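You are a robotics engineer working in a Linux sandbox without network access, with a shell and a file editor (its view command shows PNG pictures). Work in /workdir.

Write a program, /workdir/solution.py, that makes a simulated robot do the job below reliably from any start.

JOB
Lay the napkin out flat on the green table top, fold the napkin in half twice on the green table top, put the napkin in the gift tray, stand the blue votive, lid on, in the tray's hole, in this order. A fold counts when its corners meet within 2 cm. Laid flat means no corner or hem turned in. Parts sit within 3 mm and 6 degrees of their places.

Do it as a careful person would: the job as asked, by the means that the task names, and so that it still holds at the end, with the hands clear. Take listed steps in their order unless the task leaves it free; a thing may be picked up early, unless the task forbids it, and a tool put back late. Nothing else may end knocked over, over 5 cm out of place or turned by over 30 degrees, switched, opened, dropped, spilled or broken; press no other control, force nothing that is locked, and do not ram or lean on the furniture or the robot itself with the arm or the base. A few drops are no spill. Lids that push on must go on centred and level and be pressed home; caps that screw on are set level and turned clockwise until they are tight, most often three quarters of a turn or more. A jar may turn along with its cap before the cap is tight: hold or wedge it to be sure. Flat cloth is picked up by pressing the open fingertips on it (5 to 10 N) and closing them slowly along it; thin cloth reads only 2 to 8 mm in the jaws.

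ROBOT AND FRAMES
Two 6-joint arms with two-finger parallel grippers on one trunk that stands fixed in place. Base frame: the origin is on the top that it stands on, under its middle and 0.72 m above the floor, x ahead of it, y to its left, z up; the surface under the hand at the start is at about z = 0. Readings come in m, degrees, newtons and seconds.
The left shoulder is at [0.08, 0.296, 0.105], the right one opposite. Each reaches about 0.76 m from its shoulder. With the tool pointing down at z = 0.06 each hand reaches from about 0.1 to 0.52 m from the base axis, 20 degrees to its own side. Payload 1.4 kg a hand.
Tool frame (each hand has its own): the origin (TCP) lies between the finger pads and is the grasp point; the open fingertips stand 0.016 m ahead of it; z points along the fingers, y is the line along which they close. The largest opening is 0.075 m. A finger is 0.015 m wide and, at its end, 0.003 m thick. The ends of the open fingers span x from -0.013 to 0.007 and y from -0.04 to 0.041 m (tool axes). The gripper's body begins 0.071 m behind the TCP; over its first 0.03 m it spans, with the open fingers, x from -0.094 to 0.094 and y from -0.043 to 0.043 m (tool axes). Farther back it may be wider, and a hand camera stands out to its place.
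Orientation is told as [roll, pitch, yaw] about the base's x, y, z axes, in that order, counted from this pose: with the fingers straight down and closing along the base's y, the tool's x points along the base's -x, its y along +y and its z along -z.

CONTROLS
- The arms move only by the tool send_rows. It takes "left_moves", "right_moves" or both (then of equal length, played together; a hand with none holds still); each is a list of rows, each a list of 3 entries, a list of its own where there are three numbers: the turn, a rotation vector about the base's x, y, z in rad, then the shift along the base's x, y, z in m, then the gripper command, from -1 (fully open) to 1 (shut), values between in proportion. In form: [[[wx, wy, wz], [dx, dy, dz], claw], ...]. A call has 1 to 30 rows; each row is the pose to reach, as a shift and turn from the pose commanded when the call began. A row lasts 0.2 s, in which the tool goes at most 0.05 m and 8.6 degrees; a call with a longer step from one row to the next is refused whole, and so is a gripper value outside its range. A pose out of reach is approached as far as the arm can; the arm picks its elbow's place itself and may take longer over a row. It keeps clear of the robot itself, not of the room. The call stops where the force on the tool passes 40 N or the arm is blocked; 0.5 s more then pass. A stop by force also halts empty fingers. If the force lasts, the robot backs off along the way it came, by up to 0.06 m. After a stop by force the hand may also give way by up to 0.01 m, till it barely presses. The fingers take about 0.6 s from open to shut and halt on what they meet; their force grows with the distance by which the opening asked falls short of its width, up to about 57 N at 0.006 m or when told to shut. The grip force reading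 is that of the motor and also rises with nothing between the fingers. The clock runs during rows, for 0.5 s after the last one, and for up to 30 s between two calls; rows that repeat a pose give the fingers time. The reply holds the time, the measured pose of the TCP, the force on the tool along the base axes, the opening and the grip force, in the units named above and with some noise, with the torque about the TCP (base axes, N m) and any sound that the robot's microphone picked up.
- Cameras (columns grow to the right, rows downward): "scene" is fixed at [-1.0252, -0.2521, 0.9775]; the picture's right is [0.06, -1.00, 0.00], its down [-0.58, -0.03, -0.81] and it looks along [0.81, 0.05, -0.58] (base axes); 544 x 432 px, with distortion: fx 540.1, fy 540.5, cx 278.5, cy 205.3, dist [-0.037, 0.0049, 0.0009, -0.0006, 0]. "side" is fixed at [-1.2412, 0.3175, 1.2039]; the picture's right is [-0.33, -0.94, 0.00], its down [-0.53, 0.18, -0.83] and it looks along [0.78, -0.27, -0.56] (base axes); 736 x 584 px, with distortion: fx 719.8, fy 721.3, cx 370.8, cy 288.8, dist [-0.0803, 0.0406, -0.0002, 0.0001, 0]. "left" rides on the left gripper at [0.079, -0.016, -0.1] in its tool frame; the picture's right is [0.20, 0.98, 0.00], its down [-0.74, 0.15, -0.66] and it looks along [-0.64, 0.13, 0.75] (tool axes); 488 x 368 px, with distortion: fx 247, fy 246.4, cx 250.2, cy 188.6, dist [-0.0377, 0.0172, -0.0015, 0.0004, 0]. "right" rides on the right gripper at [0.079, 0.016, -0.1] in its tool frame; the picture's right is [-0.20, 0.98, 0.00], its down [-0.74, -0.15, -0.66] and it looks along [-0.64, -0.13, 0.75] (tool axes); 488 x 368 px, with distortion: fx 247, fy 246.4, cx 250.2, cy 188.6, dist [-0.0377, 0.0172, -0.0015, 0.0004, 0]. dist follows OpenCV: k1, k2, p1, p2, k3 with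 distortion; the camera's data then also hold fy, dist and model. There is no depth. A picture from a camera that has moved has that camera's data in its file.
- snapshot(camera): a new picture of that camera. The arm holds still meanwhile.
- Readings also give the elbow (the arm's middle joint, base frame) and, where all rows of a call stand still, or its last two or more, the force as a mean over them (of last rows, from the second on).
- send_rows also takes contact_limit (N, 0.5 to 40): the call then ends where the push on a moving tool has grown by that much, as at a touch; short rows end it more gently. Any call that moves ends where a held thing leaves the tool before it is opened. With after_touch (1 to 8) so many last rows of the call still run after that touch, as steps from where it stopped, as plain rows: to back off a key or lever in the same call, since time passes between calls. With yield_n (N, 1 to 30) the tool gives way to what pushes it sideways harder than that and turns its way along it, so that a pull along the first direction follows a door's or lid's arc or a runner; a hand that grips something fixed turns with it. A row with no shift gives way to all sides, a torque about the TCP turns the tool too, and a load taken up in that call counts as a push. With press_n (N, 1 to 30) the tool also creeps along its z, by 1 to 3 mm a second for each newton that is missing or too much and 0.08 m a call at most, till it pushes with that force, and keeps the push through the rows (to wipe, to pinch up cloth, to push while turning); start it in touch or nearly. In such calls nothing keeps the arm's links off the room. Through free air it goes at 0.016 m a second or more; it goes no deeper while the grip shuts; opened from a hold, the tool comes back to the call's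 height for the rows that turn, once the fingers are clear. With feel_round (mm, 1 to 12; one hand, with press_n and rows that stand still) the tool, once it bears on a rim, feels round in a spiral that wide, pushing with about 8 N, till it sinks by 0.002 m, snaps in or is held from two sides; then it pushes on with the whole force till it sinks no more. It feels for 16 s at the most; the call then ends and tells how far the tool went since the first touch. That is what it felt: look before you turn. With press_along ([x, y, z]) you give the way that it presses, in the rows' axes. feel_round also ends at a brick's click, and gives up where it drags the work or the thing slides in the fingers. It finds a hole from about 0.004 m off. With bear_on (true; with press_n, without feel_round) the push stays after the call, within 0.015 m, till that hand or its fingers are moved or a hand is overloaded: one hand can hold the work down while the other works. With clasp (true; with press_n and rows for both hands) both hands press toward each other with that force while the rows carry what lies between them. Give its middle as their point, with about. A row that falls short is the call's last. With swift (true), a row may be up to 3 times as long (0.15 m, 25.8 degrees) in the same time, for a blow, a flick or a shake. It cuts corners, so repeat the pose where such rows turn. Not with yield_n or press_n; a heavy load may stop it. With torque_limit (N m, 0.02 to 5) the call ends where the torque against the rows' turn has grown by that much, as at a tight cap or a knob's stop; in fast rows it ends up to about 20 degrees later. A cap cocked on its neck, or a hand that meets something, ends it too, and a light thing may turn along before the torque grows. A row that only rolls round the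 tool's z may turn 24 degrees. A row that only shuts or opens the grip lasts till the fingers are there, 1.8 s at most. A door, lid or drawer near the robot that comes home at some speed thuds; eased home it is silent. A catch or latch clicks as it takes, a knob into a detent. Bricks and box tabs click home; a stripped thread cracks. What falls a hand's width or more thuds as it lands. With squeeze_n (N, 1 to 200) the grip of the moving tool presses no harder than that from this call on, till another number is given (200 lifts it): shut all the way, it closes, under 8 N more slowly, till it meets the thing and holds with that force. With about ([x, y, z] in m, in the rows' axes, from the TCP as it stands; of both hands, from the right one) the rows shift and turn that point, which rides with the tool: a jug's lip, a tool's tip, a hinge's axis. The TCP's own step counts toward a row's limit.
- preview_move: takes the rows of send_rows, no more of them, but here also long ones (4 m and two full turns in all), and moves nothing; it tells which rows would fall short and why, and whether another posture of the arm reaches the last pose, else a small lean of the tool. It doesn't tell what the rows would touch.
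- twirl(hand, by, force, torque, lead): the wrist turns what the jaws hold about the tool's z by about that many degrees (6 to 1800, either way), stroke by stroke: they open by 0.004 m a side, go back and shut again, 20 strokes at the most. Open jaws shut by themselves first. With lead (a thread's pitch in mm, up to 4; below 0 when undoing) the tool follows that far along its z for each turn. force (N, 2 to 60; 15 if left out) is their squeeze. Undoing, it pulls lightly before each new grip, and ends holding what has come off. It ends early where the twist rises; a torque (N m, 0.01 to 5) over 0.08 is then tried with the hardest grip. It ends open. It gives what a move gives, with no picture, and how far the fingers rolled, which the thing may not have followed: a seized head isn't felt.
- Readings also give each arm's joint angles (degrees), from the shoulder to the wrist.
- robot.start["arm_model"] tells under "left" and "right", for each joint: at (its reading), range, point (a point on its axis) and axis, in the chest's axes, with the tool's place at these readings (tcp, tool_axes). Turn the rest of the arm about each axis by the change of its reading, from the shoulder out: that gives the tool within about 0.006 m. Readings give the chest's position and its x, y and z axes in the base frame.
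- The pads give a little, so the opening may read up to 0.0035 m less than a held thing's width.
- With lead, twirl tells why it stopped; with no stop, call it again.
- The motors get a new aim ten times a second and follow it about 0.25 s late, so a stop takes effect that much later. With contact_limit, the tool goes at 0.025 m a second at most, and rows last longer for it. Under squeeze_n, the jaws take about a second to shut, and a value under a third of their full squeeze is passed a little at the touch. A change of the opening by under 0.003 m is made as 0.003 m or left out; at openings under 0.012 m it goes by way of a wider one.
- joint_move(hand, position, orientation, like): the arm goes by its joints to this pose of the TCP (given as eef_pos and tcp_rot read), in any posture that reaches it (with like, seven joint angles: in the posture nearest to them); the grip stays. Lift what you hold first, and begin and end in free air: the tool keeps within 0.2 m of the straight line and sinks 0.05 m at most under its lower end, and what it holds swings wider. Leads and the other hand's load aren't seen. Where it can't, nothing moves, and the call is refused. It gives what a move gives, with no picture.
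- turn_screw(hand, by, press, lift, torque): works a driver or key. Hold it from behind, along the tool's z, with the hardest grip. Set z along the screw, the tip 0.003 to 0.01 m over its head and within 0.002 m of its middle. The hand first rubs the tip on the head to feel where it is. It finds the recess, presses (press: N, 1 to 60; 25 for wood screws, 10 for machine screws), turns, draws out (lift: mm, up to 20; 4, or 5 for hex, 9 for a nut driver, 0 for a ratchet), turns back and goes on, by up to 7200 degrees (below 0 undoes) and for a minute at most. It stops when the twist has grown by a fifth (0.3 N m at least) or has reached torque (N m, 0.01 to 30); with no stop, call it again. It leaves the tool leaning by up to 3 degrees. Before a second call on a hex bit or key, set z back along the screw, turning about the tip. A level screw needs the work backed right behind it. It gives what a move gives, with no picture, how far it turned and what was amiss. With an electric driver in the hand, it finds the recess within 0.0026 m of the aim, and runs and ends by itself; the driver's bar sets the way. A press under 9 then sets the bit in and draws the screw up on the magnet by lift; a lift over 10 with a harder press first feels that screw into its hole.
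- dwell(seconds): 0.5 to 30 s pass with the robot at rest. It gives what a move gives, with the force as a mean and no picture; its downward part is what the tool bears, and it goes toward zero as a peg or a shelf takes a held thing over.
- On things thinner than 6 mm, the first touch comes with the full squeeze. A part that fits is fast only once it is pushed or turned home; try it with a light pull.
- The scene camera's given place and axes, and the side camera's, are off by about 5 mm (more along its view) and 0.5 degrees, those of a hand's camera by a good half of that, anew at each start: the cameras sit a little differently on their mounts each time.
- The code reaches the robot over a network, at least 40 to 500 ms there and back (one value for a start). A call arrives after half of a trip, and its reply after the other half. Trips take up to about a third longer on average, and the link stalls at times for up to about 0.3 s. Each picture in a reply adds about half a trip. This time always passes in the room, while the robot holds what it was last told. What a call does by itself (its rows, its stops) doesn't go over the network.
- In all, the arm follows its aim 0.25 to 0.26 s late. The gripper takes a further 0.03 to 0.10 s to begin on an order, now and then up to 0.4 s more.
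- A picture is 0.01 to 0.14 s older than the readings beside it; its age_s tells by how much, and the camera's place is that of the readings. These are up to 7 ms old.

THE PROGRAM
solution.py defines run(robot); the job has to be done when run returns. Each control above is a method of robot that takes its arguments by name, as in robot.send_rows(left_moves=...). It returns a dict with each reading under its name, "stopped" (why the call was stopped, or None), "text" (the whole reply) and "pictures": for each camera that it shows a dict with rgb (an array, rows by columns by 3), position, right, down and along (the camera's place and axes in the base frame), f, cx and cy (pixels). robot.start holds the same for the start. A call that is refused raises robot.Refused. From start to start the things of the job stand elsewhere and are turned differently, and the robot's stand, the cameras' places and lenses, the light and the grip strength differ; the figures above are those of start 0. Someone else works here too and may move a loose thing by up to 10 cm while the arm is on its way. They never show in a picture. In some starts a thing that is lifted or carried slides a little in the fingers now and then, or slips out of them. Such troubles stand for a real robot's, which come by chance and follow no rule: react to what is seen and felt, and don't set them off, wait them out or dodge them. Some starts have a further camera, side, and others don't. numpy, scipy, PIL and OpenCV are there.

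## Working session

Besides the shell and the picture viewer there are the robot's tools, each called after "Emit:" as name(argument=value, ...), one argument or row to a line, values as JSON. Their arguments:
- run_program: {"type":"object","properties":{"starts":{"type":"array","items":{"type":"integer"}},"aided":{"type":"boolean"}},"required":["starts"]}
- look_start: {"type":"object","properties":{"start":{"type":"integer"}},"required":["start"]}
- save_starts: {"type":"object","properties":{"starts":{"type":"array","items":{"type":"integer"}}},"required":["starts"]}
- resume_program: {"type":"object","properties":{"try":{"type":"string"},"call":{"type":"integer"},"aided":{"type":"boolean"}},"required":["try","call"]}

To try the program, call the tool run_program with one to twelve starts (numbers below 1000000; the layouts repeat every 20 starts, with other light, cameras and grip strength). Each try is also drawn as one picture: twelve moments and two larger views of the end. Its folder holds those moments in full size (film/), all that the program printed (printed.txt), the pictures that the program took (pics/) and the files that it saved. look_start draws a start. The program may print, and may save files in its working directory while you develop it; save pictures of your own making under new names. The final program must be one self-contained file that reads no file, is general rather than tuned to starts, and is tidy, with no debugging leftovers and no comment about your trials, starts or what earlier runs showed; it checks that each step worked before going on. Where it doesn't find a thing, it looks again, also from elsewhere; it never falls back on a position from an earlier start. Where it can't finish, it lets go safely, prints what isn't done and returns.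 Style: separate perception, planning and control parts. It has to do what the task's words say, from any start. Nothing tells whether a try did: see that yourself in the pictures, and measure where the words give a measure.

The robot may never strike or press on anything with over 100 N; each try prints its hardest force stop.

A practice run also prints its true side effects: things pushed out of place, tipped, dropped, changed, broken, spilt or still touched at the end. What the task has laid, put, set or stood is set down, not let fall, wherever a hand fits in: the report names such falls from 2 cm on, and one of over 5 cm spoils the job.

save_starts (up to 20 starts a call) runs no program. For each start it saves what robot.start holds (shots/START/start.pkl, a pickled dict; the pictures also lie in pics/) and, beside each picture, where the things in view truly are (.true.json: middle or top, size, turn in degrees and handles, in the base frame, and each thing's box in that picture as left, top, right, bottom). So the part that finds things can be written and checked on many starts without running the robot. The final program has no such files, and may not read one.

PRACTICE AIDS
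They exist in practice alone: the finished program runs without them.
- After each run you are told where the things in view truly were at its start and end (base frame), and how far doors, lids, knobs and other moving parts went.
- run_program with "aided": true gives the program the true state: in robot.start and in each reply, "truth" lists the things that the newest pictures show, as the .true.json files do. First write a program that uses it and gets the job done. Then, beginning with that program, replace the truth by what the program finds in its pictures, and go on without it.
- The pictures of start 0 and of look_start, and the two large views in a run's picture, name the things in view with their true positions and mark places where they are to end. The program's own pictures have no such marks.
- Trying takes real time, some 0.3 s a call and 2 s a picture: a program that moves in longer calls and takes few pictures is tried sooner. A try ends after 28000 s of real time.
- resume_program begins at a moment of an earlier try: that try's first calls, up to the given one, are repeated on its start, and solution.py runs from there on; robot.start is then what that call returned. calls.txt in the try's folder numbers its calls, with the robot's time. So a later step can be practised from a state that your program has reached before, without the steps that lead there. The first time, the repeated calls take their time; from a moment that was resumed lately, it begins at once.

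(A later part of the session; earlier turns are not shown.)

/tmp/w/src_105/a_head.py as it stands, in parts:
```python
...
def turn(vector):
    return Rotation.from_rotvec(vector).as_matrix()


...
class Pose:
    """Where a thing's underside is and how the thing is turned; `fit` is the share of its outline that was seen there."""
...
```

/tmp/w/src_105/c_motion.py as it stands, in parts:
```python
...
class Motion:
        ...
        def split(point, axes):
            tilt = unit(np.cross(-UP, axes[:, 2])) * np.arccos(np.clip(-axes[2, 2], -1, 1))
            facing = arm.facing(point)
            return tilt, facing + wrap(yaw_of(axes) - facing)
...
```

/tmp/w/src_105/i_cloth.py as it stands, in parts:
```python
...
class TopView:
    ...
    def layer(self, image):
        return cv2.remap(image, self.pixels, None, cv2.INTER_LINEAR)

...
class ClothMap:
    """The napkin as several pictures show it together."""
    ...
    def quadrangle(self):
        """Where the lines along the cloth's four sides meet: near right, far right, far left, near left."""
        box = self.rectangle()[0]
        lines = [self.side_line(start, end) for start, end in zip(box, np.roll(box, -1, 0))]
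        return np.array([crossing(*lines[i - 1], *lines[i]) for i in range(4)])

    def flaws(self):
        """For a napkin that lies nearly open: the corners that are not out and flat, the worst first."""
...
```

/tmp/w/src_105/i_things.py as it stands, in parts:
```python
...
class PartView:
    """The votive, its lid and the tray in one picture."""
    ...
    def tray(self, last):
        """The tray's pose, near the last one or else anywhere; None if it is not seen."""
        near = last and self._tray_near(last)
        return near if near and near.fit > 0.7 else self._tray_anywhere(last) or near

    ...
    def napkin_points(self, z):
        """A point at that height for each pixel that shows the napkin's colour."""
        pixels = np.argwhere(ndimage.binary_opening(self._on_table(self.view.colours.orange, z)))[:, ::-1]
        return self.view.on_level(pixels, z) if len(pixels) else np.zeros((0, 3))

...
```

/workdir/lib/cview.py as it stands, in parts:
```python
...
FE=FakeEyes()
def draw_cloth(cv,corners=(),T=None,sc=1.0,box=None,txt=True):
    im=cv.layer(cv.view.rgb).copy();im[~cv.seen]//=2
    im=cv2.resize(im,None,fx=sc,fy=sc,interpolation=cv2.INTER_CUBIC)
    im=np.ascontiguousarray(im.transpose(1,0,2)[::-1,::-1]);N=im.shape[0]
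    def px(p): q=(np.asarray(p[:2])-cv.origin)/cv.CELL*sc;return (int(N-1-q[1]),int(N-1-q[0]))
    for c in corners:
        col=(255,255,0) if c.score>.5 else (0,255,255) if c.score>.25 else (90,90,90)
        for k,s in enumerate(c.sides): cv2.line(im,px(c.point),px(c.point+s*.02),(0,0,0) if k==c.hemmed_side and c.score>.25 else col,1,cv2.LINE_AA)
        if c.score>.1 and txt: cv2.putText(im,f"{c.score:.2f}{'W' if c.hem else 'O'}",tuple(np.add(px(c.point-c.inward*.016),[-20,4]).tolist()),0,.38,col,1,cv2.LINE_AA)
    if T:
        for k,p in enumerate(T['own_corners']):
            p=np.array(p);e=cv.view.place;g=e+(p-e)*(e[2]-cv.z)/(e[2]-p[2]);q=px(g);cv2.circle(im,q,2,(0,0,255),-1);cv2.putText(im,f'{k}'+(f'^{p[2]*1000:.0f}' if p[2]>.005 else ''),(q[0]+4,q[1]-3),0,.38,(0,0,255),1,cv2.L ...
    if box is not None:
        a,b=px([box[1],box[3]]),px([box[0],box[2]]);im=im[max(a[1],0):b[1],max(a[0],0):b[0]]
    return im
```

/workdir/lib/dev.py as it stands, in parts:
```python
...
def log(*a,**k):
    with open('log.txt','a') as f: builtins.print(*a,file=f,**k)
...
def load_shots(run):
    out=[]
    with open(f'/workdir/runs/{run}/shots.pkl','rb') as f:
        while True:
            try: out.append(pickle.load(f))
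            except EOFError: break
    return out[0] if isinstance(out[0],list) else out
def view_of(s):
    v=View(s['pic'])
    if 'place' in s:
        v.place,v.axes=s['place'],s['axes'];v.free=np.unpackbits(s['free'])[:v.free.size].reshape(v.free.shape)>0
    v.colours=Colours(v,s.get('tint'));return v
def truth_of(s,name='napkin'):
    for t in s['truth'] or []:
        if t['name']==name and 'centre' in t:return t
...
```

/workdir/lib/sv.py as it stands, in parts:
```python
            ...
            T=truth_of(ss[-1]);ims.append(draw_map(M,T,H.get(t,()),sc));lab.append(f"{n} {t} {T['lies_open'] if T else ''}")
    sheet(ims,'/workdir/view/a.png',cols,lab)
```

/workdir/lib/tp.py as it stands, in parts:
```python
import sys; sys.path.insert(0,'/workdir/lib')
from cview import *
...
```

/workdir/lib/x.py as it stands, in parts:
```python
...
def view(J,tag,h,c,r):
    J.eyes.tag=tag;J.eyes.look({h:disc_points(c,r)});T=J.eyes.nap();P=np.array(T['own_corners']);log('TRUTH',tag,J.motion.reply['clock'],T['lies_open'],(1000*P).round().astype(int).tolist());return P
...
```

```bash
cd /workdir; sed -n 1,254p src/k_flatplan.py
```

```text
class Lay:
    """A way to lay the cloth down: the held edge runs along y through `point`, with that share of it on the first
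    hold's side, and the rest trails from it away from the robot (`trail` 1) or toward it (-1). In a lay that is
    `turned`, the cloth doubles back under the held edge, so that its other end lies near the robot, underside up."""

    def __init__(self, point, share, trail, worth=1.0, turned=False):
        self.point, self.share, self.trail, self.worth, self.turned = np.array(point), share, trail, worth, turned
        self.line, self.hands = -trail * np.pi / 2, HANDS[::trail]

    def places(self, width):
        return [self.point + (s - self.share) * width * heading(self.line) for s in (0, 1)]


NEAR_LAY, FAR_LAY = Lay([0.064, 0.0], 0.5, 1), Lay([0.34, 0.0], 0.5, -1, 0.6)       # between the mast and the sill
HEAP_LAY = Lay([0.315, 0.0], 0.5, -1, 0.6)
CORNER_LAYS = Lay([0.064, 0.138], 0, 1), Lay([0.064, -0.138], 1, 1)       # the side at the held corner stays in reach
TURNED_LAY = Lay([0.197, 0.0], 0.5, 1, turned=True)


class Gather:
    """Draws a corner away from the wall, where no hand can stand upright on it: the fingers ruck up the cloth
    behind the corner, the nearer one standing still."""

    FROM, STROKE = 0.335, 0.055

    def __init__(self, hold, arms):
        corner = hold.corner
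        way = min((*corner.sides, corner.inward), key=lambda direction: direction[0])
        found = easiest_pinch(arms, Across(corner.point + 0.07 * way + 0.022 * corner.inward, bearing(way), FULL_OPENING))
        self.hand, self.start = found or (None, None)
        self.shift = self.STROKE * way

    def __bool__(self):
        return self.hand is not None

    def moves(self, start):
        """From where the hand has touched down."""
        way = at_height(unit(self.start.gather), 0.0)
        return [Move(start + way * stroke / 2, opening=FULL_OPENING - stroke) for stroke in np.linspace(0, self.STROKE, 5)[1:]]


class Spread:
    """Two holds on one edge, the cloth lying to the left of the way from the first to the second. They are at most
    `widest` apart on the cloth, and `whole` if they are surely the edge's ends. `promise` tells what spreading them will do."""

    def __init__(self, holds, widest, promise, lays, whole=False):
        self.holds, self.widest, self.promise, self.lays, self.whole = holds, widest, promise, lays, whole
        self.carry = self.lay = self.gathers = None

    def repeats(self, pair):
        return cdist([hold.point for hold in self.holds], pair).min(1).max() < 0.05

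    def plan(self, arms, may_gather=True):
        """Chooses how to lay the cloth down and how to hold it; returns the worth of that."""
        self.gathers = [Gather(hold, arms) if may_gather and hold.corner and hold.point[0] > Gather.FROM else None for hold in self.holds]
        holds = [hold.shifted(gather.shift) if gather else hold for hold, gather in zip(self.holds, self.gathers)]
        line, best = bearing(self.holds[1].point - self.holds[0].point), 0.0
        for lay in self.lays:
            swing = wrap(lay.line - line)
            if abs(swing) < np.radians(115) and lay.worth > best:
                goals = [hold.moved(place, swing + wrap(line + back - hold.line))
                         for hold, place, back in zip(holds, lay.places(self.widest), (0.0, np.pi))]
                carry = Carry(arms, {h: hold.clear_of(arms[h]) for h, hold in zip(lay.hands, holds)}, dict(zip(lay.hands, goals)))
                worth = lay.worth / (1 + 0.02 * carry.cost + (carry.cost / 8) ** 3)
                if worth > best:
                    best, self.carry, self.lay = worth, carry, lay
        return self.promise * best * (0.85 if any(self.gathers) else 1.0)

    def after_gathers(self, napkin, arms):
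        """The same spread with its corners where they have got to; None if it cannot be made."""
        holds, corners = [], [corner for corner in napkin.corners() if corner.score > 0.15]
        for side, (hold, gather) in enumerate(zip(self.holds, self.gathers)):
            hold = hold.shifted(gather.shift) if gather else hold
            near = [c for c in corners if np.linalg.norm(c.point - hold.point) < (0.06 if gather else 0.03)]
            holds.append(Hold.at_corner(near[0], side) if near and self.holds[side].corner else hold)
        spread = Spread(holds, self.widest, self.promise, self.lays, self.whole)
        return spread if spread.plan(arms, may_gather=False) else None

    def region(self):
        """Points all over where the cloth will lie."""
        first, second = self.lay.places(min(self.widest, SIDE) + 0.04)
        back, ahead = (-0.13, 0.11) if self.lay.turned else (0.0, self.lay.trail * SIDE)
        return np.array([at_height(first + (second - first) * a + [back + (ahead - back) * b, 0.0], 0.0)
                         for a in np.linspace(0, 1, 5) for b in np.linspace(0, 1, 5) if a in (0, 1) or b in (0, 0.5, 1)])


class Hang:
    """The way of the two hands that hold a spread, from their `aims` on the table up and down again."""

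    FARTHEST = 0.38        # hanging cloth stays in front of the sill
    SWEEP = 0.018          # the hands land moving toward each other, so that the corners beside them trail outward

    def __init__(self, spread, arms, aims):
        self.arms, self.carry, self.trail = arms, spread.carry, np.array([spread.lay.trail, 0.0])
        self.points, self.yaws = {h: aims[h][0] for h in HANDS}, {h: yaw_of(aims[h][1]) for h in HANDS}
        left, right = (self.carry.lay[h].place + self.carry.lay[h].gather for h in HANDS)
        self.taken, self.laid, self.end = (self.points["left"] - self.points["right"])[:2], left - right, (left + right) / 2
        self.widest = np.linalg.norm(self.laid) + 0.028
        self.gap = min(np.linalg.norm(self.taken), self.widest)
        self.top = 0.31 if spread.whole else 0.33       # a corner may hang lower than a side is long
        self.over, self.turned = np.array([0.21, self.end[1]]), spread.lay.turned

    def stage(self, centre, z, gap=None, done=1.0):
        """The hands that share of the way through their turn; one that would be too far swings round the other."""
        gap = gap or self.gap
        across = gap * heading(bearing(self.taken) + done * wrap(bearing(self.laid) - bearing(self.taken)))
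        places = {h: centre + SIGN[h] * across / 2 for h in HANDS}
        near, far = sorted(HANDS, key=lambda h: places[h][0])
        places[near][0] = np.clip(places[near][0], 0.07, self.FARTHEST)
        ahead = min(abs(across[0]), self.FARTHEST - places[near][0])
        places[far] = places[near] + [ahead, SIGN[far] * np.sign(across[1]) * np.sqrt(gap ** 2 - ahead ** 2)]
        back = wrap(bearing(places["left"] - places["right"]) - bearing(across))
        return {h: Move.easy(self.arms[h], at_height(places[h], z), self.yaws[h] + done * self.carry.turns[h] + back) for h in HANDS}

    def lift(self):
        middle = (self.points["left"] + self.points["right"])[:2] / 2
        return [{h: Move(self.points[h] + UP * 0.04) for h in HANDS}, self.stage((2 * middle + self.over) / 3, 0.15, done=0.35),
                self.stage((middle + 2 * self.over) / 3, 0.24, done=0.7), self.stage(self.over, self.top)]

    def stretched(self):
        return self.stage(self.over, self.top, self.widest)

    def shake(self):
        return [self.stage(self.over + [x, 0.0], self.top + z) for x, z in [(0.04, 0.02), (-0.04, 0.0)] * 3]

    def ready(self):
        return self.stage(np.array([0.228 if self.trail[0] > 0 else 0.07, self.end[1]]), self.top)

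    def lay(self):
        """Stages and speeds. Toward the wall the hem is tossed out under the sill, so that it is drawn back taut."""
        if self.turned:
            way = [(0.096, self.top, 0.34), (0.096, self.top - 0.005, 0.17), (0.101, 0.09 + self.top / 2, 0.4), (0.315, 0.085, 0.17)]
        elif self.trail[0] > 0:
            way = [(0.36, self.top, 0.34), (0.36, self.top - 0.005, 0.17), (0.355, 0.09 + self.top / 2, 0.4)]
        else:
            way = [(0.036, self.top - 0.025, 0.1), (0.08, self.top - 0.06, 0.17)]
        way.append((self.end[0] + 0.044 * self.trail[0], 0.035, 0.17))
        stages = [(self.stage(np.array([x, self.end[1]]), z), speed) for x, z, speed in way]
        for run, z, sweep in ((0.02, 0.022, 0.0), (0.004, 0.012, 0.55 * self.SWEEP), (0.0, 0.008, self.SWEEP)):
            centre, half = self.end + run * self.trail, (self.gap / 2 - sweep) * unit(self.laid)
            stages.append(({h: Move(tip_over(centre + SIGN[h] * half, z, p.axes), p.axes) for h, p in self.carry.lay.items()}, 0.17))
        return stages

    def releases(self):
        """The pinches to undo at the end, which also takes back the sweep."""
        return {h: Pinch(p.place, p.axes, p.opening, p.gather - 0.75 * SIGN[h] * self.SWEEP * unit(self.laid))
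                for h, p in self.carry.lay.items()}


def hold_at_end(napkin, point, line):
    """A hold where the outline comes to an end, be that a corner or not."""
    points = napkin.points[:, :2]
    return Hold(point, bearing(points[np.linalg.norm(points - point, axis=1) < 0.05].mean(0) - point), line, care=1.0)


def outermost(napkin, direction, line):
    """A hold at the end of the cloth that lies farthest in that direction."""
    return hold_at_end(napkin, napkin.points[np.argmax(napkin.points[:, :2] @ heading(direction)), :2], line)


def soundness(*corners):
    """From 0 to 1: how safely the corners can be held. A pinch on a flawed corner creases it further."""
    return np.prod([np.interp(corner.score, [0.1, 0.6], [0.4, 1.0]) for corner in corners])


def edge_spread(corners, lay):
    """The spread by the two corners at the ends of an edge."""
    return Spread([Hold.at_corner(corner, side) for side, corner in enumerate(corners)], SIDE, soundness(*corners), [lay], True)


def top_hold(corner, side):
    """A hold on only the top layer at an open corner: narrow, and well away from the edges of the layers under it."""
    return Hold(corner.top + 0.008 * corner.sides[1 - side], bearing(corner.sides.sum(0)), bearing(corner.sides[side]), 2.5, 0.011, opening=0.033)


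def turning_spreads(napkin, tried):
    """For an open napkin that has been laid by its near edge and has its far end tucked under, which no hanging undoes.
    Turned over, that end can be wiped out and taken."""
    if napkin.squarish:
        spread = edge_spread(napkin.square_corners()[::-3], TURNED_LAY)
        if any(map(spread.repeats, tried)):
            spread.promise *= 7.5
            yield spread


def corner_spreads(napkin, corners):
    """Spreads by two corners that may be neighbours: they lay the napkin out."""
    for a, b in itertools.permutations(corners, 2):
        apart, line = np.linalg.norm(b.point - a.point), bearing(b.point - a.point)
        holds = Hold.at_corner(a, 0), Hold.at_corner(b, 1)
        askew = max(abs(wrap(holds[0].line - line)), abs(wrap(holds[1].line - line - np.pi)))
        if not 0.22 < apart < SIDE + 0.02 or askew > np.radians(55):
            continue
        off = np.linalg.norm(napkin.edge_from(a, 0) - b.point, axis=1)
        length = max(np.argmin(off) * TopView.CELL, apart) if off.min(initial=1.0) < 0.01 else max(apart, SIDE - 0.03)
        agree = napkin.squarish or (a.hemmed_side, b.hemmed_side) == ((0, 1) if a.hem == b.hem else (1, 0))
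        promise = soundness(a, b) * np.interp(SIDE - length, [0.0, 0.035, 0.09], [1.7, 1.1, 0.6])
        promise *= (1.0 if agree else 0.7) * napkin.edge_likeness(a.point, b.point) / (1 + 0.3 * askew)
        yield Spread(holds, SIDE, promise, [NEAR_LAY] if napkin.nearly_flat else [NEAR_LAY, FAR_LAY], agree and length > SIDE - 0.03)


def side_spreads(napkin, corners):
    """Spreads by a corner and the far end of one of its edges: they bare the edge on its other side."""
    for corner, side in itertools.product(corners, (0, 1)):
        edge, sense = napkin.edge_from(corner, side), 1 - 2 * side
        end = max(edge, key=lambda point: point @ heading(bearing(corner.sides[side]) + 0.1 * sense), default=corner.point)
        apart, line = np.linalg.norm(end - corner.point), bearing(end - corner.point)
        bend = sense * wrap(line - bearing(corner.sides[side]))
        if apart > 0.21 and np.radians(-20) < bend < np.radians(36):
            holds = Hold.at_corner(corner, side), hold_at_end(napkin, end, line + np.pi)
            promise = corner.score ** 0.6 * np.interp(apart, [0.21, 0.28], [0.6, 0.9]) * (1 - (bend / np.radians(55)) ** 2)
            promise *= napkin.edge_likeness(*(corner.point, end)[::sense]) * (0.6 if napkin.squarish else 1.0)
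            yield Spread(holds[::sense], SIDE + 0.005, promise, [CORNER_LAYS[side], FAR_LAY])


def blind_spreads(napkin):
    """Spreads by the two ends of a heap: a corner then hangs lowest, and comes to lie open toward the robot."""
    for line in np.radians([90, 70, 110, 50, 130, 30, 150]):
        holds = outermost(napkin, line + np.pi, line), outermost(napkin, line, line + np.pi)
        apart = np.linalg.norm(holds[1].point - holds[0].point)
        if apart > 0.19:
            promise = (0.4 + 0.5 * min(apart, SIDE)) * np.interp(napkin.area / SIDE ** 2, [0.4, 0.7], [1.0, 0.5])
            yield Spread(holds, SIDE + 0.05, promise, [HEAP_LAY])


def best_spread(napkin, arms, tried):
    """The most promising spread that the arms can make, or None. The pairs of points in `tried` have been of little use."""
    heaped = napkin.area < 0.31 * SIDE ** 2
    corners = [c for c in (napkin.square_corners() if napkin.squarish else napkin.corners()) if c.score > (0.9 if heaped else 0.08 if napkin.squarish else 0.15)][:6]
    spreads = [*turning_spreads(napkin, tried), *corner_spreads(napkin, corners), *side_spreads(napkin, corners), *blind_spreads(napkin)]
    for spread in spreads:
        spread.promise *= 0.3 ** sum(spread.repeats(pair) for pair in tried)
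    best, best_worth = None, 0.08
    for spread in sorted(spreads, key=lambda s: -s.promise):
        if spread.promise > best_worth:
            worth = spread.plan(arms)
            if worth > best_worth:
                best, best_worth = spread, worth
    return best


def best_streak(napkin, arms, tried, directions=YAWS[::3]):
    """The hand and the pinch for picking the cloth up by its end in one of the directions, or None."""
    options = []
    for direction, (hand, arm) in itertools.product(directions, arms.items()):
        hold = outermost(napkin, direction, direction + np.pi)
        grips = Grips(arm, hold)
        if len(grips.q):
            stale = sum(cdist([hold.point], pair).min() < 0.05 for pair in tried)
            outlying = np.linalg.norm(hold.point - napkin.points[:, :2].mean(0))
            options.append((0.2 * grips.costs[0] + stale - 5 * outlying, hand, hold.pinch(grips.axes[0])))
    return min(options, key=lambda option: option[0])[1:] if options else None
```

```bash
cd /workdir; cat > /tmp/w/nf.py <<'EOF'
import sys;sys.path.insert(0,'/workdir/lib')
from dev import *
from cview import FE
import re
ims=[]
for a in sys.argv[2:]:
    st,t=a.split(':');run=f'105_start{st}'
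    tag=[l.split()[1] for l in open(f'runs/{run}/log.txt') if l.startswith('SURVEY') and l.split()[2]=='t'+t][0]
    M=ClothMap([.2,0],(.26,.38),FE.open_table);S=[s for s in load_shots(run) if s['tag']==tag and s['cam']!='scene']
    best=np.zeros(M.centre and (760,520));im=np.zeros((760,520,3),np.uint8)
    for s in S:
        M.add(view_of(s));v=M.views[-1];w=v.seen*v.view.place[2]/np.linalg.norm(v.points-v.view.place,axis=-1)**2
        rgb=v.layer(s['pic']['rgb']);im[w>best]=rgb[w>best];best=np.maximum(best,w)
    Q=np.array(truth_of(S[-1],'napkin')['own_corners'])
    for q in Q:
        p=((q[:2]-v.origin)*1000).astype(int);cv2.circle(im,tuple(map(int,p)),4,(0,0,255),-1)
    box=M.quadrangle();print(a,round(M.area/SIDE**2,3),(1000*np.linalg.norm(box-np.roll(box,-1,0),axis=1)).round(),[((1000*f.vertex).round().tolist(),round(1000*f.depth)) for f in M.flaws()] if M.area>.07 else '', (1000*Q[:,2]).round())
    im=np.ascontiguousarray(im[160:600,60:500][::-1,::-1].transpose(1,0,2));cv2.putText(im,a,(4,16),0,.6,(255,255,0),2);ims.append(im)
n=int(sys.argv[1]);ims+=[ims[0]*0]*(-len(ims)%n)
cv2.imwrite('/workdir/view/a.png',np.vstack([np.hstack(ims[i:i+n]) for i in range(0,len(ims),n)])[...,::-1])
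EOF
python3 /tmp/w/nf.py 4 222:718 222:819 223:431 223:664 226:550 226:790 228:386 229:889 224:332 229:448 229:704 2>&1 | tail -12 || true; grep SURVEY runs/105_start229/log.txt | tail -1 | cut -c1-40;  grep SURVEY runs/105_start231/log.txt | cut -c1-22 | tr '\n' ' '
```

```text
222:718 0.977 [301. 314. 313. 305.] [([76.0, -174.0], 15), ([377.0, -172.0], 12)] [20.  3.  1.  1.]
222:819 1.001 [304. 312. 302. 315.] [([382.0, -132.0], 10)] [11.  1.  1.  1.]
223:431 0.962 [301. 297. 312. 307.] [([355.0, -147.0], 7)] [ 5. 19.  7.  1.]
223:664 0.986 [308. 308. 313. 306.] [([75.0, -137.0], 11), ([382.0, -137.0], 4)] [1. 1. 3. 2.]
226:550 0.995 [313. 301. 310. 314.] [([366.0, 153.0], 10)] [ 1. 11.  1.  1.]
226:790 0.984 [318. 294. 312. 314.] [([380.0, 126.0], 30)] [ 3.  1. 14.  2.]
228:386 1.006 [312. 312. 304. 312.] [] [ 6. 12.  3.  1.]
Traceback (most recent call last):
  File "/tmp/w/nf.py", line 8, in <module>
    tag=[l.split()[1] for l in open(f'runs/{run}/log.txt') if l.startswith('SURVEY') and l.split()[2]=='t'+t][0]
        ~~~~~~~~~~~~~~~~~~~~~~~~~~~~~~~~~~~~~~~~~~~~~~~~~~~~~~~~~~~~~~~~~~~~~~~~~~~~~~~~~~~~~~~~~~~~~~~~~~~~~^^^
IndexError: list index out of range
SURVEY s22 t880 #353 views 3 area 0.96 [
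SURVEY s0 t4 #4 views  SURVEY s1 t43 #20 view SURVEY s2 t83 #36 view SURVEY s3 t129 #53 vie SURVEY s4 t169 #69 vie SURVEY s5 t197 #82 vie SURVEY s6 t238 #99 vie SURVEY s7 t262 #111 vi SURVEY s8 t294 #126 vi SURVEY s9 t336 #145 vi SURVEY s10 t380 #161 v SURVEY s11 t443 #185 v SURVEY s12 t538 #218 v SURVEY s13 t583 #234 v SURVEY s14 t623 #250 v SURVEY s15 t662 #266 v SURVEY s16 t704 #284 v SURVEY s17 t747 #302 v SURVEY s18 t787 #318 v SURVEY s19 t828 #334 v 
```

```bash
cd /workdir; python3 /tmp/w/nf.py 4 222:718 222:819 223:431 223:664 226:550 226:790 228:386 229:880 224:332 229:448 229:704 231:380 2>&1 | tail -5; cp view/a.png view/b.png; for s in 224 229 231; do grep -B7 "fold done False" runs/105_start$s/log.txt | grep -E "pinch|snap" | cut -c1-130; done; python3 - <<'EOF'
import sys;sys.path.insert(0,'/workdir/lib')
from dev import *
from cview import FE
ims=[]
for st in (231,220,224,227,230,225):
    S=load_shots(f'105_start{st}')
    s=[s for s in S if s['tag']=='findt' and s['cam']=='right' and truth_of(s,'napkin') and truth_of(s,'napkin')['centre'][1]<-.6][0]
    P=PartView(view_of(s),FE.open_table);T=P.tray(Pose(np.array([.21,-.67,0]),turn(UP*np.pi/2)))
    pts=(P.napkin_points(.013)-T.place)@T.axes-BED_MIDDLE
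    print(st,len(pts),np.mean(np.abs(pts[:,:2])>BED_SIZE/2+.002).round(4),(1000*np.percentile(pts[:,:2],[.2,99.8],axis=0)).round().T.tolist())
    im=s['pic']['rgb'].copy();ims.append(im)
cv2.imwrite('/workdir/view/a.png',np.vstack([np.hstack(ims[:3]),np.hstack(ims[3:])])[...,::-1])
EOF
```

```text
229:880 0.956 [312. 290. 309. 303.] [([51.0, 142.0], 16)] [4. 1. 3. 2.]
224:332 0.505 [155. 293. 156. 321.]  [ 5. 11.  1.  1.]
229:448 0.473 [155. 284. 153. 295.]  [3. 4. 2. 1.]
229:704 0.491 [154. 289. 153. 311.]  [10.  8.  1.  3.]
231:380 0.501 [155. 299. 154. 311.]  [1. 7. 7. 6.]
   snap l [0.1 6.5]
   pinch l t309 #138 [255, 12] lean -4 yaw -0 tip [255, 12, 2] 0.0086 tilt -0.3 OK
   pinch l t419 #167 [256, 2] lean -4 yaw 0 tip [257, 1, 2] 0.0024 tilt -0.4 OK
   snap r [-0.  8.]
   pinch r t429 #173 [143, 7] lean 0 yaw -180 tip [141, 7, 13] 0.0322 tilt -0.9 FAIL
   pinch l t685 #273 [259, 3] lean -4 yaw -1 tip [259, 4, 3] 0.0084 tilt -0.2 OK
   pinch l t362 #154 [254, -3] lean -4 yaw -1 tip [254, -5, 2] 0.0086 tilt -0.4 OK
231 6995 0.0472 [[-119.0, 46.0], [-55.0, 92.0]]
220 8062 0.0003 [[-102.0, 58.0], [-53.0, 98.0]]
224 5976 0.0002 [[-102.0, 56.0], [-56.0, 97.0]]
227 5893 0.0013 [[-103.0, 45.0], [-63.0, 94.0]]
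230 5413 0.0079 [[-107.0, 60.0], [-72.0, 90.0]]
225 5791 0.0 [[-100.0, 53.0], [-80.0, 79.0]]
```

View /workdir/view/b.png

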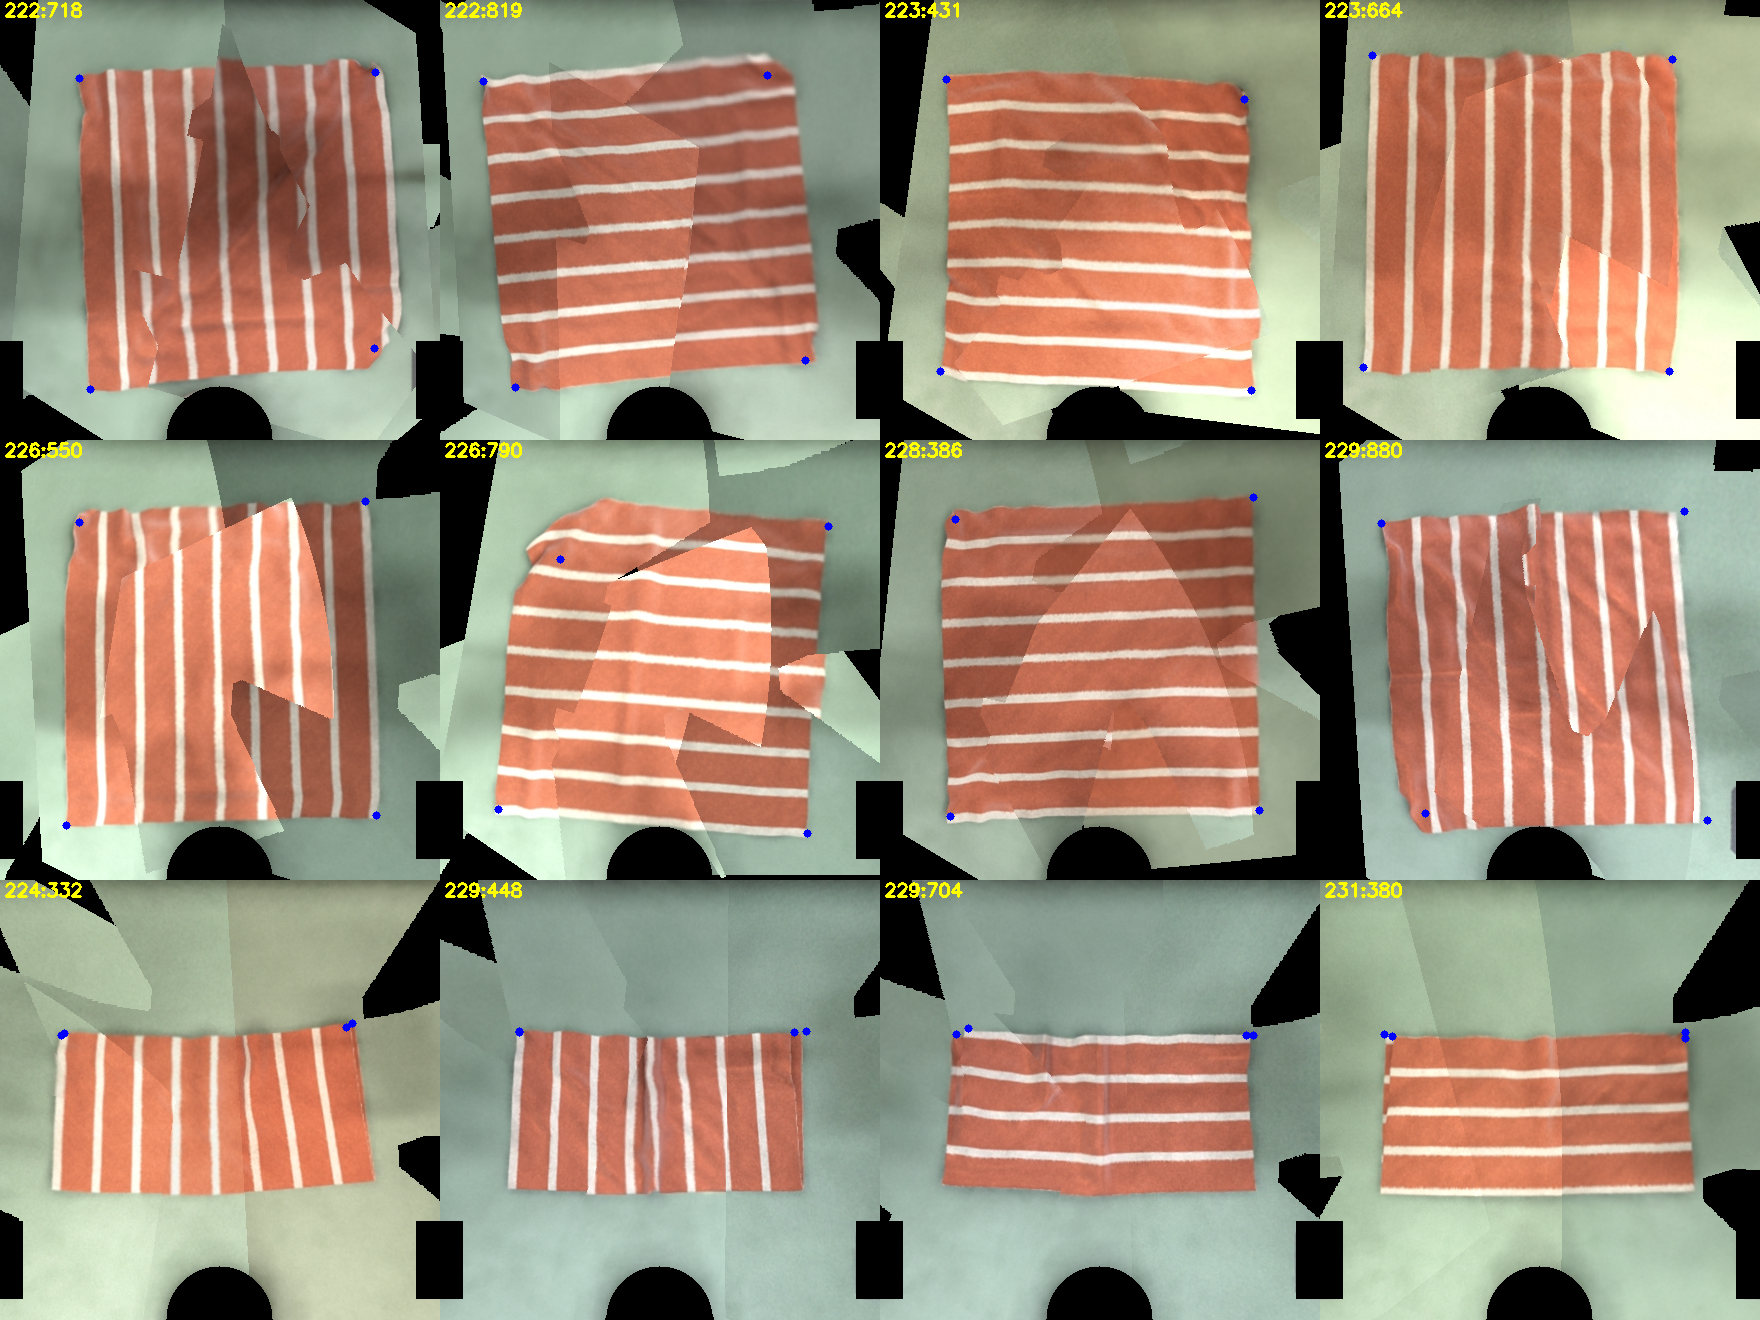

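View /workdir/view/a.png

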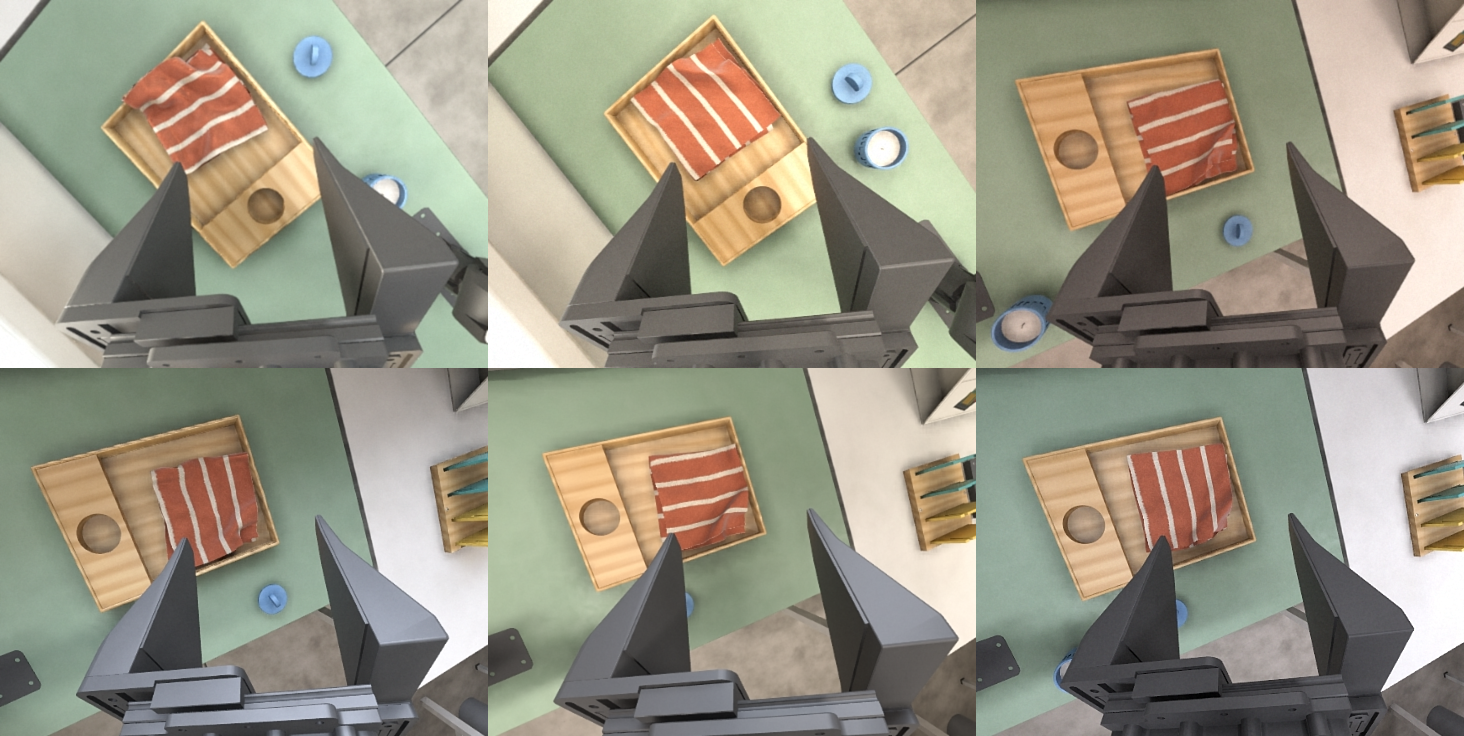

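```bash
cd /workdir; grep -B6 "pinch r t429" runs/105_start229/log.txt | cut -c1-220; cat src/a_head.py; cat src/c_motion.py; cat lib/dev.py | head -30
```

```text
   pinch l t419 #167 [256, 2] lean -4 yaw 0 tip [257, 1, 2] 0.0024 tilt -0.4 OK
   snap r [-0.  8.]
   ! send_rows 427.7  ["right hand out of reach, approached as far as the arm can: row 1 (row 1: the arm would meet the robot's body; short by 0.003 m and 0.0 degrees)"]
   down r miss [-1.6, 0.7, 8.0] lead [-2, 1] tilt -0.9
   ! send_rows 428.7  ["right hand out of reach, approached as far as the arm can: row 1 (row 1: the arm would meet the robot's body; short by 0.0 m and 0.0 degrees)"]
   EMPTY right tilt -0.9 [141, 7, 13] 0.0322 [0.2, -0.3, 1.0]
   pinch r t429 #173 [143, 7] lean 0 yaw -180 tip [141, 7, 13] 0.0322 tilt -0.9 FAIL
import functools
import itertools

import cv2
import numpy as np
from scipy import ndimage
from scipy.spatial.distance import cdist
from scipy.spatial.transform import Rotation

HANDS = ("left", "right")
OTHER = {"left": "right", "right": "left"}
SIGN = {"left": 1, "right": -1}
JOINTS = [0, 1, 3, 4, 5, 6]        # the readings list one more joint, which is fixed
TOOL_DOWN = np.diag([-1.0, 1.0, -1.0])
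UP = np.array([0.0, 0.0, 1.0])
TIP = np.array([-0.002, 0.0, 0.016])   # middle of the fingertips, tool frame
FINGER_WIDTH = 0.015
FULL_OPENING = 0.075


class Unfinished(Exception):
    """A step of the job could not be done."""


def turn(vector):
    return Rotation.from_rotvec(vector).as_matrix()


def turn_vector(matrix):
    return Rotation.from_matrix(matrix).as_rotvec()


def unit(v):
    v = np.asarray(v, float)
    return v / (np.linalg.norm(v) + 1e-12)


def heading(angle):
    return np.array([np.cos(angle), np.sin(angle)])


def bearing(v):
    return float(np.arctan2(v[1], v[0]))


def left_of(v):
    return np.array([-v[1], v[0]])


def crossing(a, along_a, b, along_b):
    return a + along_a * np.linalg.solve(np.c_[along_a, along_b], b - a)[0]


def wrap(angle, period=2 * np.pi):
    return (angle + period / 2) % period - period / 2


def at_height(xy, z):
    return np.array([xy[0], xy[1], z], float)


def tool_axes(yaw, lean=(0.0, 0.0)):
    """Fingers down, turned by yaw, then leant so that they point toward `lean` (its length in rad)."""
    return turn([lean[1], -lean[0], 0.0]) @ turn(UP * yaw) @ TOOL_DOWN


def yaw_of(axes):
    """The yaw of the tool once its lean is taken out."""
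    tilt = unit(np.cross(-UP, axes[:, 2])) * np.arccos(np.clip(-axes[2, 2], -1, 1))
    return bearing(-(turn(-tilt) @ axes)[:, 0])


def claw_for(opening):
    return float(np.clip(1.0 - 2.0 * opening / FULL_OPENING, -1.0, 1.0))


def tip_over(xy, z, axes):
    """Where the middle of the fingertips is when their lowest part is above `xy` at height z."""
    return at_height(xy, z) + axes[:, 0] * np.clip(axes[2, 0] / 0.2, -1, 1) * FINGER_WIDTH / 2


class Pose:
    """Where a thing's underside is and how the thing is turned; `fit` is the share of its outline that was seen there."""

    def __init__(self, place, axes=np.eye(3), fit=0.0):
        self.place, self.axes, self.fit = np.array(place, float), axes, fit

    def at(self, points):
        return self.place + np.asarray(points) @ self.axes.T

    def within(self, frame):
        return Pose(frame.axes.T @ (self.place - frame.place), frame.axes.T @ self.axes, self.fit)

    def carried_by(self, frame):
        return Pose(frame.at(self.place), frame.axes @ self.axes, self.fit)

    @property
    def tilt(self):
        return float(np.arccos(np.clip(self.axes[2, 2], -1, 1)))
class Move:
    """A goal for one hand: fingertip place, tool axes and opening; what is left out stays."""

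    def __init__(self, point=None, axes=None, opening=None):
        self.point = None if point is None else np.asarray(point, float)
        self.axes, self.opening = axes, opening

    @classmethod
    def easy(cls, arm, point, yaw):
        """A move to the point with a yaw as near to that one as the wrist allows."""
        point = np.array(point, float)
        facing = arm.facing(point)
        return cls(point, arm.easy_axes(point, facing + np.clip(wrap(yaw - facing), -1.9, 1.9)))


class Motion:
    """Turns goals into rows, sends them and keeps track of what is commanded."""

    ROW_SHIFT, ROW_TURN, CALL_ROWS = 0.046, np.radians(8.2), 30
    SWIFT = 0.25        # above this speed, rows are three times as long

    def __init__(self, robot, model):
        self.robot = robot
        self.reply = robot.start
        chest = np.array(robot.start["chest position"])
        self.arms = {h: Arm(model[h], chest) for h in HANDS}
        self.commanded = {h: self.read_joints(h) for h in HANDS}
        self.opening = {h: FULL_OPENING for h in HANDS}

    def reading(self, hand, name):
        return np.array(self.reply[f"{hand}_{name}"], float)

    def read_joints(self, hand):
        """The joint readings, refined by the TCP's reading, which has the finer steps."""
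        chain = self.arms[hand].chain
        q = np.radians(self.reading(hand, "joint angles")[JOINTS])
        position, _, points, spins, _ = chain.state(q)
        J = np.cross(spins, position - points).T
        return q + J.T @ np.linalg.solve(J @ J.T + 0.005 * np.eye(3), self.reading(hand, "eef_pos") - position)

    def joints(self, hand):
        return self.read_joints(hand) + self.arms[hand].offset

    def aimed_joints(self, hand):
        return self.commanded[hand] + self.arms[hand].offset

    def tip(self, hand):
        return self.arms[hand].tip(self.joints(hand))

    def aim(self, hand):
        return self.arms[hand].tip(self.aimed_joints(hand))

    def balls(self, hand):
        return self.arms[hand].balls(self.aimed_joints(hand))

    def plan(self, goals, speed=0.18, least_rows=1, start=None):
        """Rows (true joint angles, opening) for each hand along straight legs through its goals,
        and the worst miss on the way. The speed may be given for each leg."""
        goals = {h: g if isinstance(g, list) else [g] for h, g in goals.items()}
        latest = {h: self.aimed_joints(h) for h in HANDS} | (start or {})
        paths = {h: [(latest[h], self.opening[h])] for h in goals}
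        wanted = {h: self.arms[h].tip(latest[h]) for h in goals}
        worst = 0.0
        for leg, pace in enumerate(np.broadcast_to(speed, max(len(g) for g in goals.values()))):
            legs, count, stride = {}, least_rows, 3 if pace > self.SWIFT else 1
            for hand, moves in goals.items():
                move = moves[leg] if leg < len(moves) else Move()
                point, axes = wanted[hand]
                end = (point if move.point is None else move.point, axes if move.axes is None else move.axes)
                axes_at, angle = self._swing(self.arms[hand], point, axes, *end)
                opening = paths[hand][-1][1]
                legs[hand] = (point, end[0], axes_at, opening, opening if move.opening is None else move.opening)
                count = max(count, np.linalg.norm(end[0] - point) / (0.2 * pace), 1.05 * angle / (stride * self.ROW_TURN))
                wanted[hand] = end
            count, steps = int(np.ceil(count - 1e-6)), 2 * stride - 1       # long rows are solved in several steps
            for step in range(1, count * steps + 1):
                row, share = {}, step / (count * steps)
                for hand, (a, b, axes_at, open_a, open_b) in legs.items():
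                    neighbour = self.arms[OTHER[hand]].balls(latest[OTHER[hand]])
                    latest[hand], miss = self.arms[hand].follow(a + (b - a) * share, axes_at(share), latest[hand], neighbour)
                    row[hand] = (latest[hand], open_a + (open_b - open_a) * share)
                    worst = max(worst, miss)
                if step % steps == 0:
                    self._append(paths, row, stride)
        return {h: p[1:] for h, p in paths.items()}, worst

    @staticmethod
    def _swing(arm, start, start_axes, end, end_axes):
        """The tool's axes along a leg, turning the way that the wrist's roll allows, and the angle."""
        def split(point, axes):
            tilt = unit(np.cross(-UP, axes[:, 2])) * np.arccos(np.clip(-axes[2, 2], -1, 1))
            facing = arm.facing(point)
            return tilt, facing + wrap(yaw_of(axes) - facing)
        (tilt_a, yaw_a), (tilt_b, yaw_b) = split(start, start_axes), split(end, end_axes)

        def axes_at(share):
            return turn(tilt_a + (tilt_b - tilt_a) * share) @ tool_axes(yaw_a + (yaw_b - yaw_a) * share)
        return axes_at, float(np.hypot(np.linalg.norm(tilt_b - tilt_a), yaw_b - yaw_a))

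    def _append(self, paths, row, stride=1):
        """Adds a row, in as many parts as the limits on one step ask for."""
        for parts in range(1, 200):
            shares = np.linspace(0, 1, parts + 1)
            steps = {h: np.array([paths[h][-1][0] + (q - paths[h][-1][0]) * s for s in shares]) for h, (q, _) in row.items()}
            poses = [self.arms[h].read_pose(steps[h]) for h in row]
            if all(np.linalg.norm(np.diff(p, axis=0), axis=1).max() <= stride * self.ROW_SHIFT
                   and np.linalg.norm(turn_vector(r[1:] @ np.swapaxes(r[:-1], 1, 2)), axis=1).max() <= stride * self.ROW_TURN
                   for p, r in poses):
                break
        for hand, (_, opening) in row.items():
            before = paths[hand][-1][1]
            paths[hand] += list(zip(steps[hand][1:], before + (opening - before) * shares[1:]))

    def play(self, paths, rest=0, slack=0.018, **options):
        """Sends the rows; returns why they were stopped, or None. The tools may end `slack` off their aims."""
        paths = {h: p + [p[-1]] * rest for h, p in paths.items()}
        for first in range(0, len(next(iter(paths.values()))), self.CALL_ROWS):
            rows, part = {}, {h: p[first:first + self.CALL_ROWS] for h, p in paths.items()}
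            for hand, path in part.items():
                arm = self.arms[hand]
                p0, r0 = arm.chain.pose(self.commanded[hand])
                poses = [(*arm.read_pose(q), opening) for q, opening in path]
                rows[f"{hand}_moves"] = [[turn_vector(r @ r0.T).tolist(), (p - p0).tolist(), claw_for(opening)]
                                         for p, r, opening in poses]
            self.reply = self.robot.send_rows(**rows, **options)
            stopped = self.reply["stopped"]
            for hand, path in part.items():
                self.commanded[hand] = path[-1][0] - self.arms[hand].offset
                self.opening[hand] = path[-1][1]
                if "press_n" not in options and not stopped and self._astray(hand) > slack:
                    stopped = "fell short"
                if self.reply["stopped"] or "out of reach" in self.reply["text"]:
                    self.commanded[hand] = self.read_joints(hand)
                elif "press_n" in options:
                    self._keep_height(hand)
            if stopped:
                return stopped
        return None

    def _keep_height(self, hand):
        """A press leaves the command at the height where the tool has come to bear."""
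        arm, (point, axes) = self.arms[hand], self.aim(hand)
        q = arm.follow(at_height(point, self.tip(hand)[0][2]), axes, self.aimed_joints(hand), None)[0]
        self.commanded[hand] = q - arm.offset

    def _astray(self, hand):
        (point, axes), (aim, aim_axes) = self.tip(hand), self.aim(hand)
        return max(np.linalg.norm(point - aim), 0.18 * np.linalg.norm(turn_vector(axes @ aim_axes.T)))

    def leading(self, hand, point, axes):
        """A move that brings the hand there although its soft joints lag as they do now."""
        (tip, tip_axes), (aim, aim_axes) = self.tip(hand), self.aim(hand)
        return Move(point + at_height(aim - tip, 0.0), aim_axes @ tip_axes.T @ axes)

    def go(self, goals, speed=0.18, least_rows=1, **options):
        """Moves the fingertips along straight legs."""
        paths, miss = self.plan(goals, speed, least_rows)
        if np.max(speed) > self.SWIFT:
            options["swift"] = True
        return "out of reach" if miss > options.get("slack", 0.015) else self.play(paths, **options)

    def travel(self, postures, opening=None, floor=0.085):
        """Moves hands through free air to postures, by a new way if they are held up. Returns why they did not get there."""
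        for berths in ((0.035, 0.012), (0.05, 0.035, 0.012)):
            stopped = self._travel(postures, opening, floor, berths)
            self.commanded.update({h: self.read_joints(h) for h in postures if self._astray(h) > 0.006})
            if stopped != "fell short":
                break
        return stopped

    def _travel(self, postures, opening, floor, berths):
        """The hands rise first if they are low, and move at the same time where that is safe."""
        low = {h: self.arms[h].off_foot(self.aim(h)[0]) for h in postures if self.aim(h)[0][2] < floor}
        rises = {h: [Move(point + UP * 0.008), Move(at_height(point, floor + 0.01))] for h, point in low.items()}
        rises = rises and self.plan(rises, speed=0.22)[0]
        latest = {h: rises[h][-1][0] if h in rises else self.aimed_joints(h) for h in HANDS}
        for berth, order in itertools.product(berths, itertools.permutations(postures)):
            paths = self._in_turn(order, dict(latest), postures, opening, floor, berth)
            if paths:
                break
        else:
            return "no way"
        if len(paths) == 2:
            (first, lead), (second, follow) = paths.items()
            for delay in range(0, len(lead) + 2, 2):
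                paths = self._padded({first: lead, second: follow[:1] * delay + follow})
                q, others = (np.array([row[0] for row in paths[h]]) for h in (first, second))
                room = self.arms[first].room_beside(q, self.arms[second].balls(others))
                if room.min() > min(room[0], room[-1], berth) - 0.003:
                    break
        count = len(next(iter(rises.values()), []))
        return self.play({h: rises.get(h, path[:1] * count) + path[1:] for h, path in paths.items()}, rest=1)

    def _in_turn(self, order, latest, postures, opening, floor, berth):
        """The rows by which the hands reach their postures one after the other; None if there is no way."""
        paths = {h: [(latest[h], self.opening[h])] for h in order}
        for hand in order:
            neighbour = self.arms[OTHER[hand]].balls(latest[OTHER[hand]])
            route = self.arms[hand].route(latest[hand], postures[hand], neighbour, floor, berth)
            if route is None:
                return None
            for via in route:
                self._append(paths, {hand: (via, self.opening[hand] if opening is None else opening)})
            latest[hand] = postures[hand]
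        return paths

    @staticmethod
    def _padded(paths):
        count = max(len(path) for path in paths.values())
        return {h: path + path[-1:] * (count - len(path)) for h, path in paths.items()}
import pickle, glob, numpy as np, builtins, time, copy
for f in sorted(glob.glob('/workdir/src/[a-y]_*.py')): exec(compile(open(f).read(),f,'exec'))
np.set_printoptions(precision=3,suppress=True,linewidth=170)
S0=pickle.load(open('/workdir/shots/0/start.pkl','rb'));MODEL=S0['arm_model']
R=np.radians
def log(*a,**k):
    with open('log.txt','a') as f: builtins.print(*a,file=f,**k)
def slim(r): return {k:v for k,v in r.items() if k not in('pictures','text','arm_model','truth')}
class DevEyes(Eyes):
    """saves every prepared view"""
    def __init__(s,m,start): s.shots=[];s.tag='start';s.truth=start.get('truth');super().__init__(m,start)
    def picture(s,c):
        r=s.motion.robot.snapshot(camera=c);s.truth=r.get('truth');return s._prepare(c,r['pictures'][c])
    def _prepare(s,c,p):
        v=super()._prepare(c,p)
        rec=dict(cam=c,tag=s.tag,pic=p,truth=s.truth,state=slim(s.motion.reply),place=v.place,axes=v.axes,free=np.packbits(v.free),tint=v.colours.tint)
        with open('shots.pkl','ab') as f: pickle.dump(rec,f)
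        v.index=len(s.shots);s.shots.append(1);return v
    def nap(s):
        for t in s.truth or []:
            if t['name']=='napkin':return t
def load_shots(run):
    out=[]
    with open(f'/workdir/runs/{run}/shots.pkl','rb') as f:
        while True:
            try: out.append(pickle.load(f))
            except EOFError: break
    return out[0] if isinstance(out[0],list) else out
def view_of(s):
    v=View(s['pic'])
```

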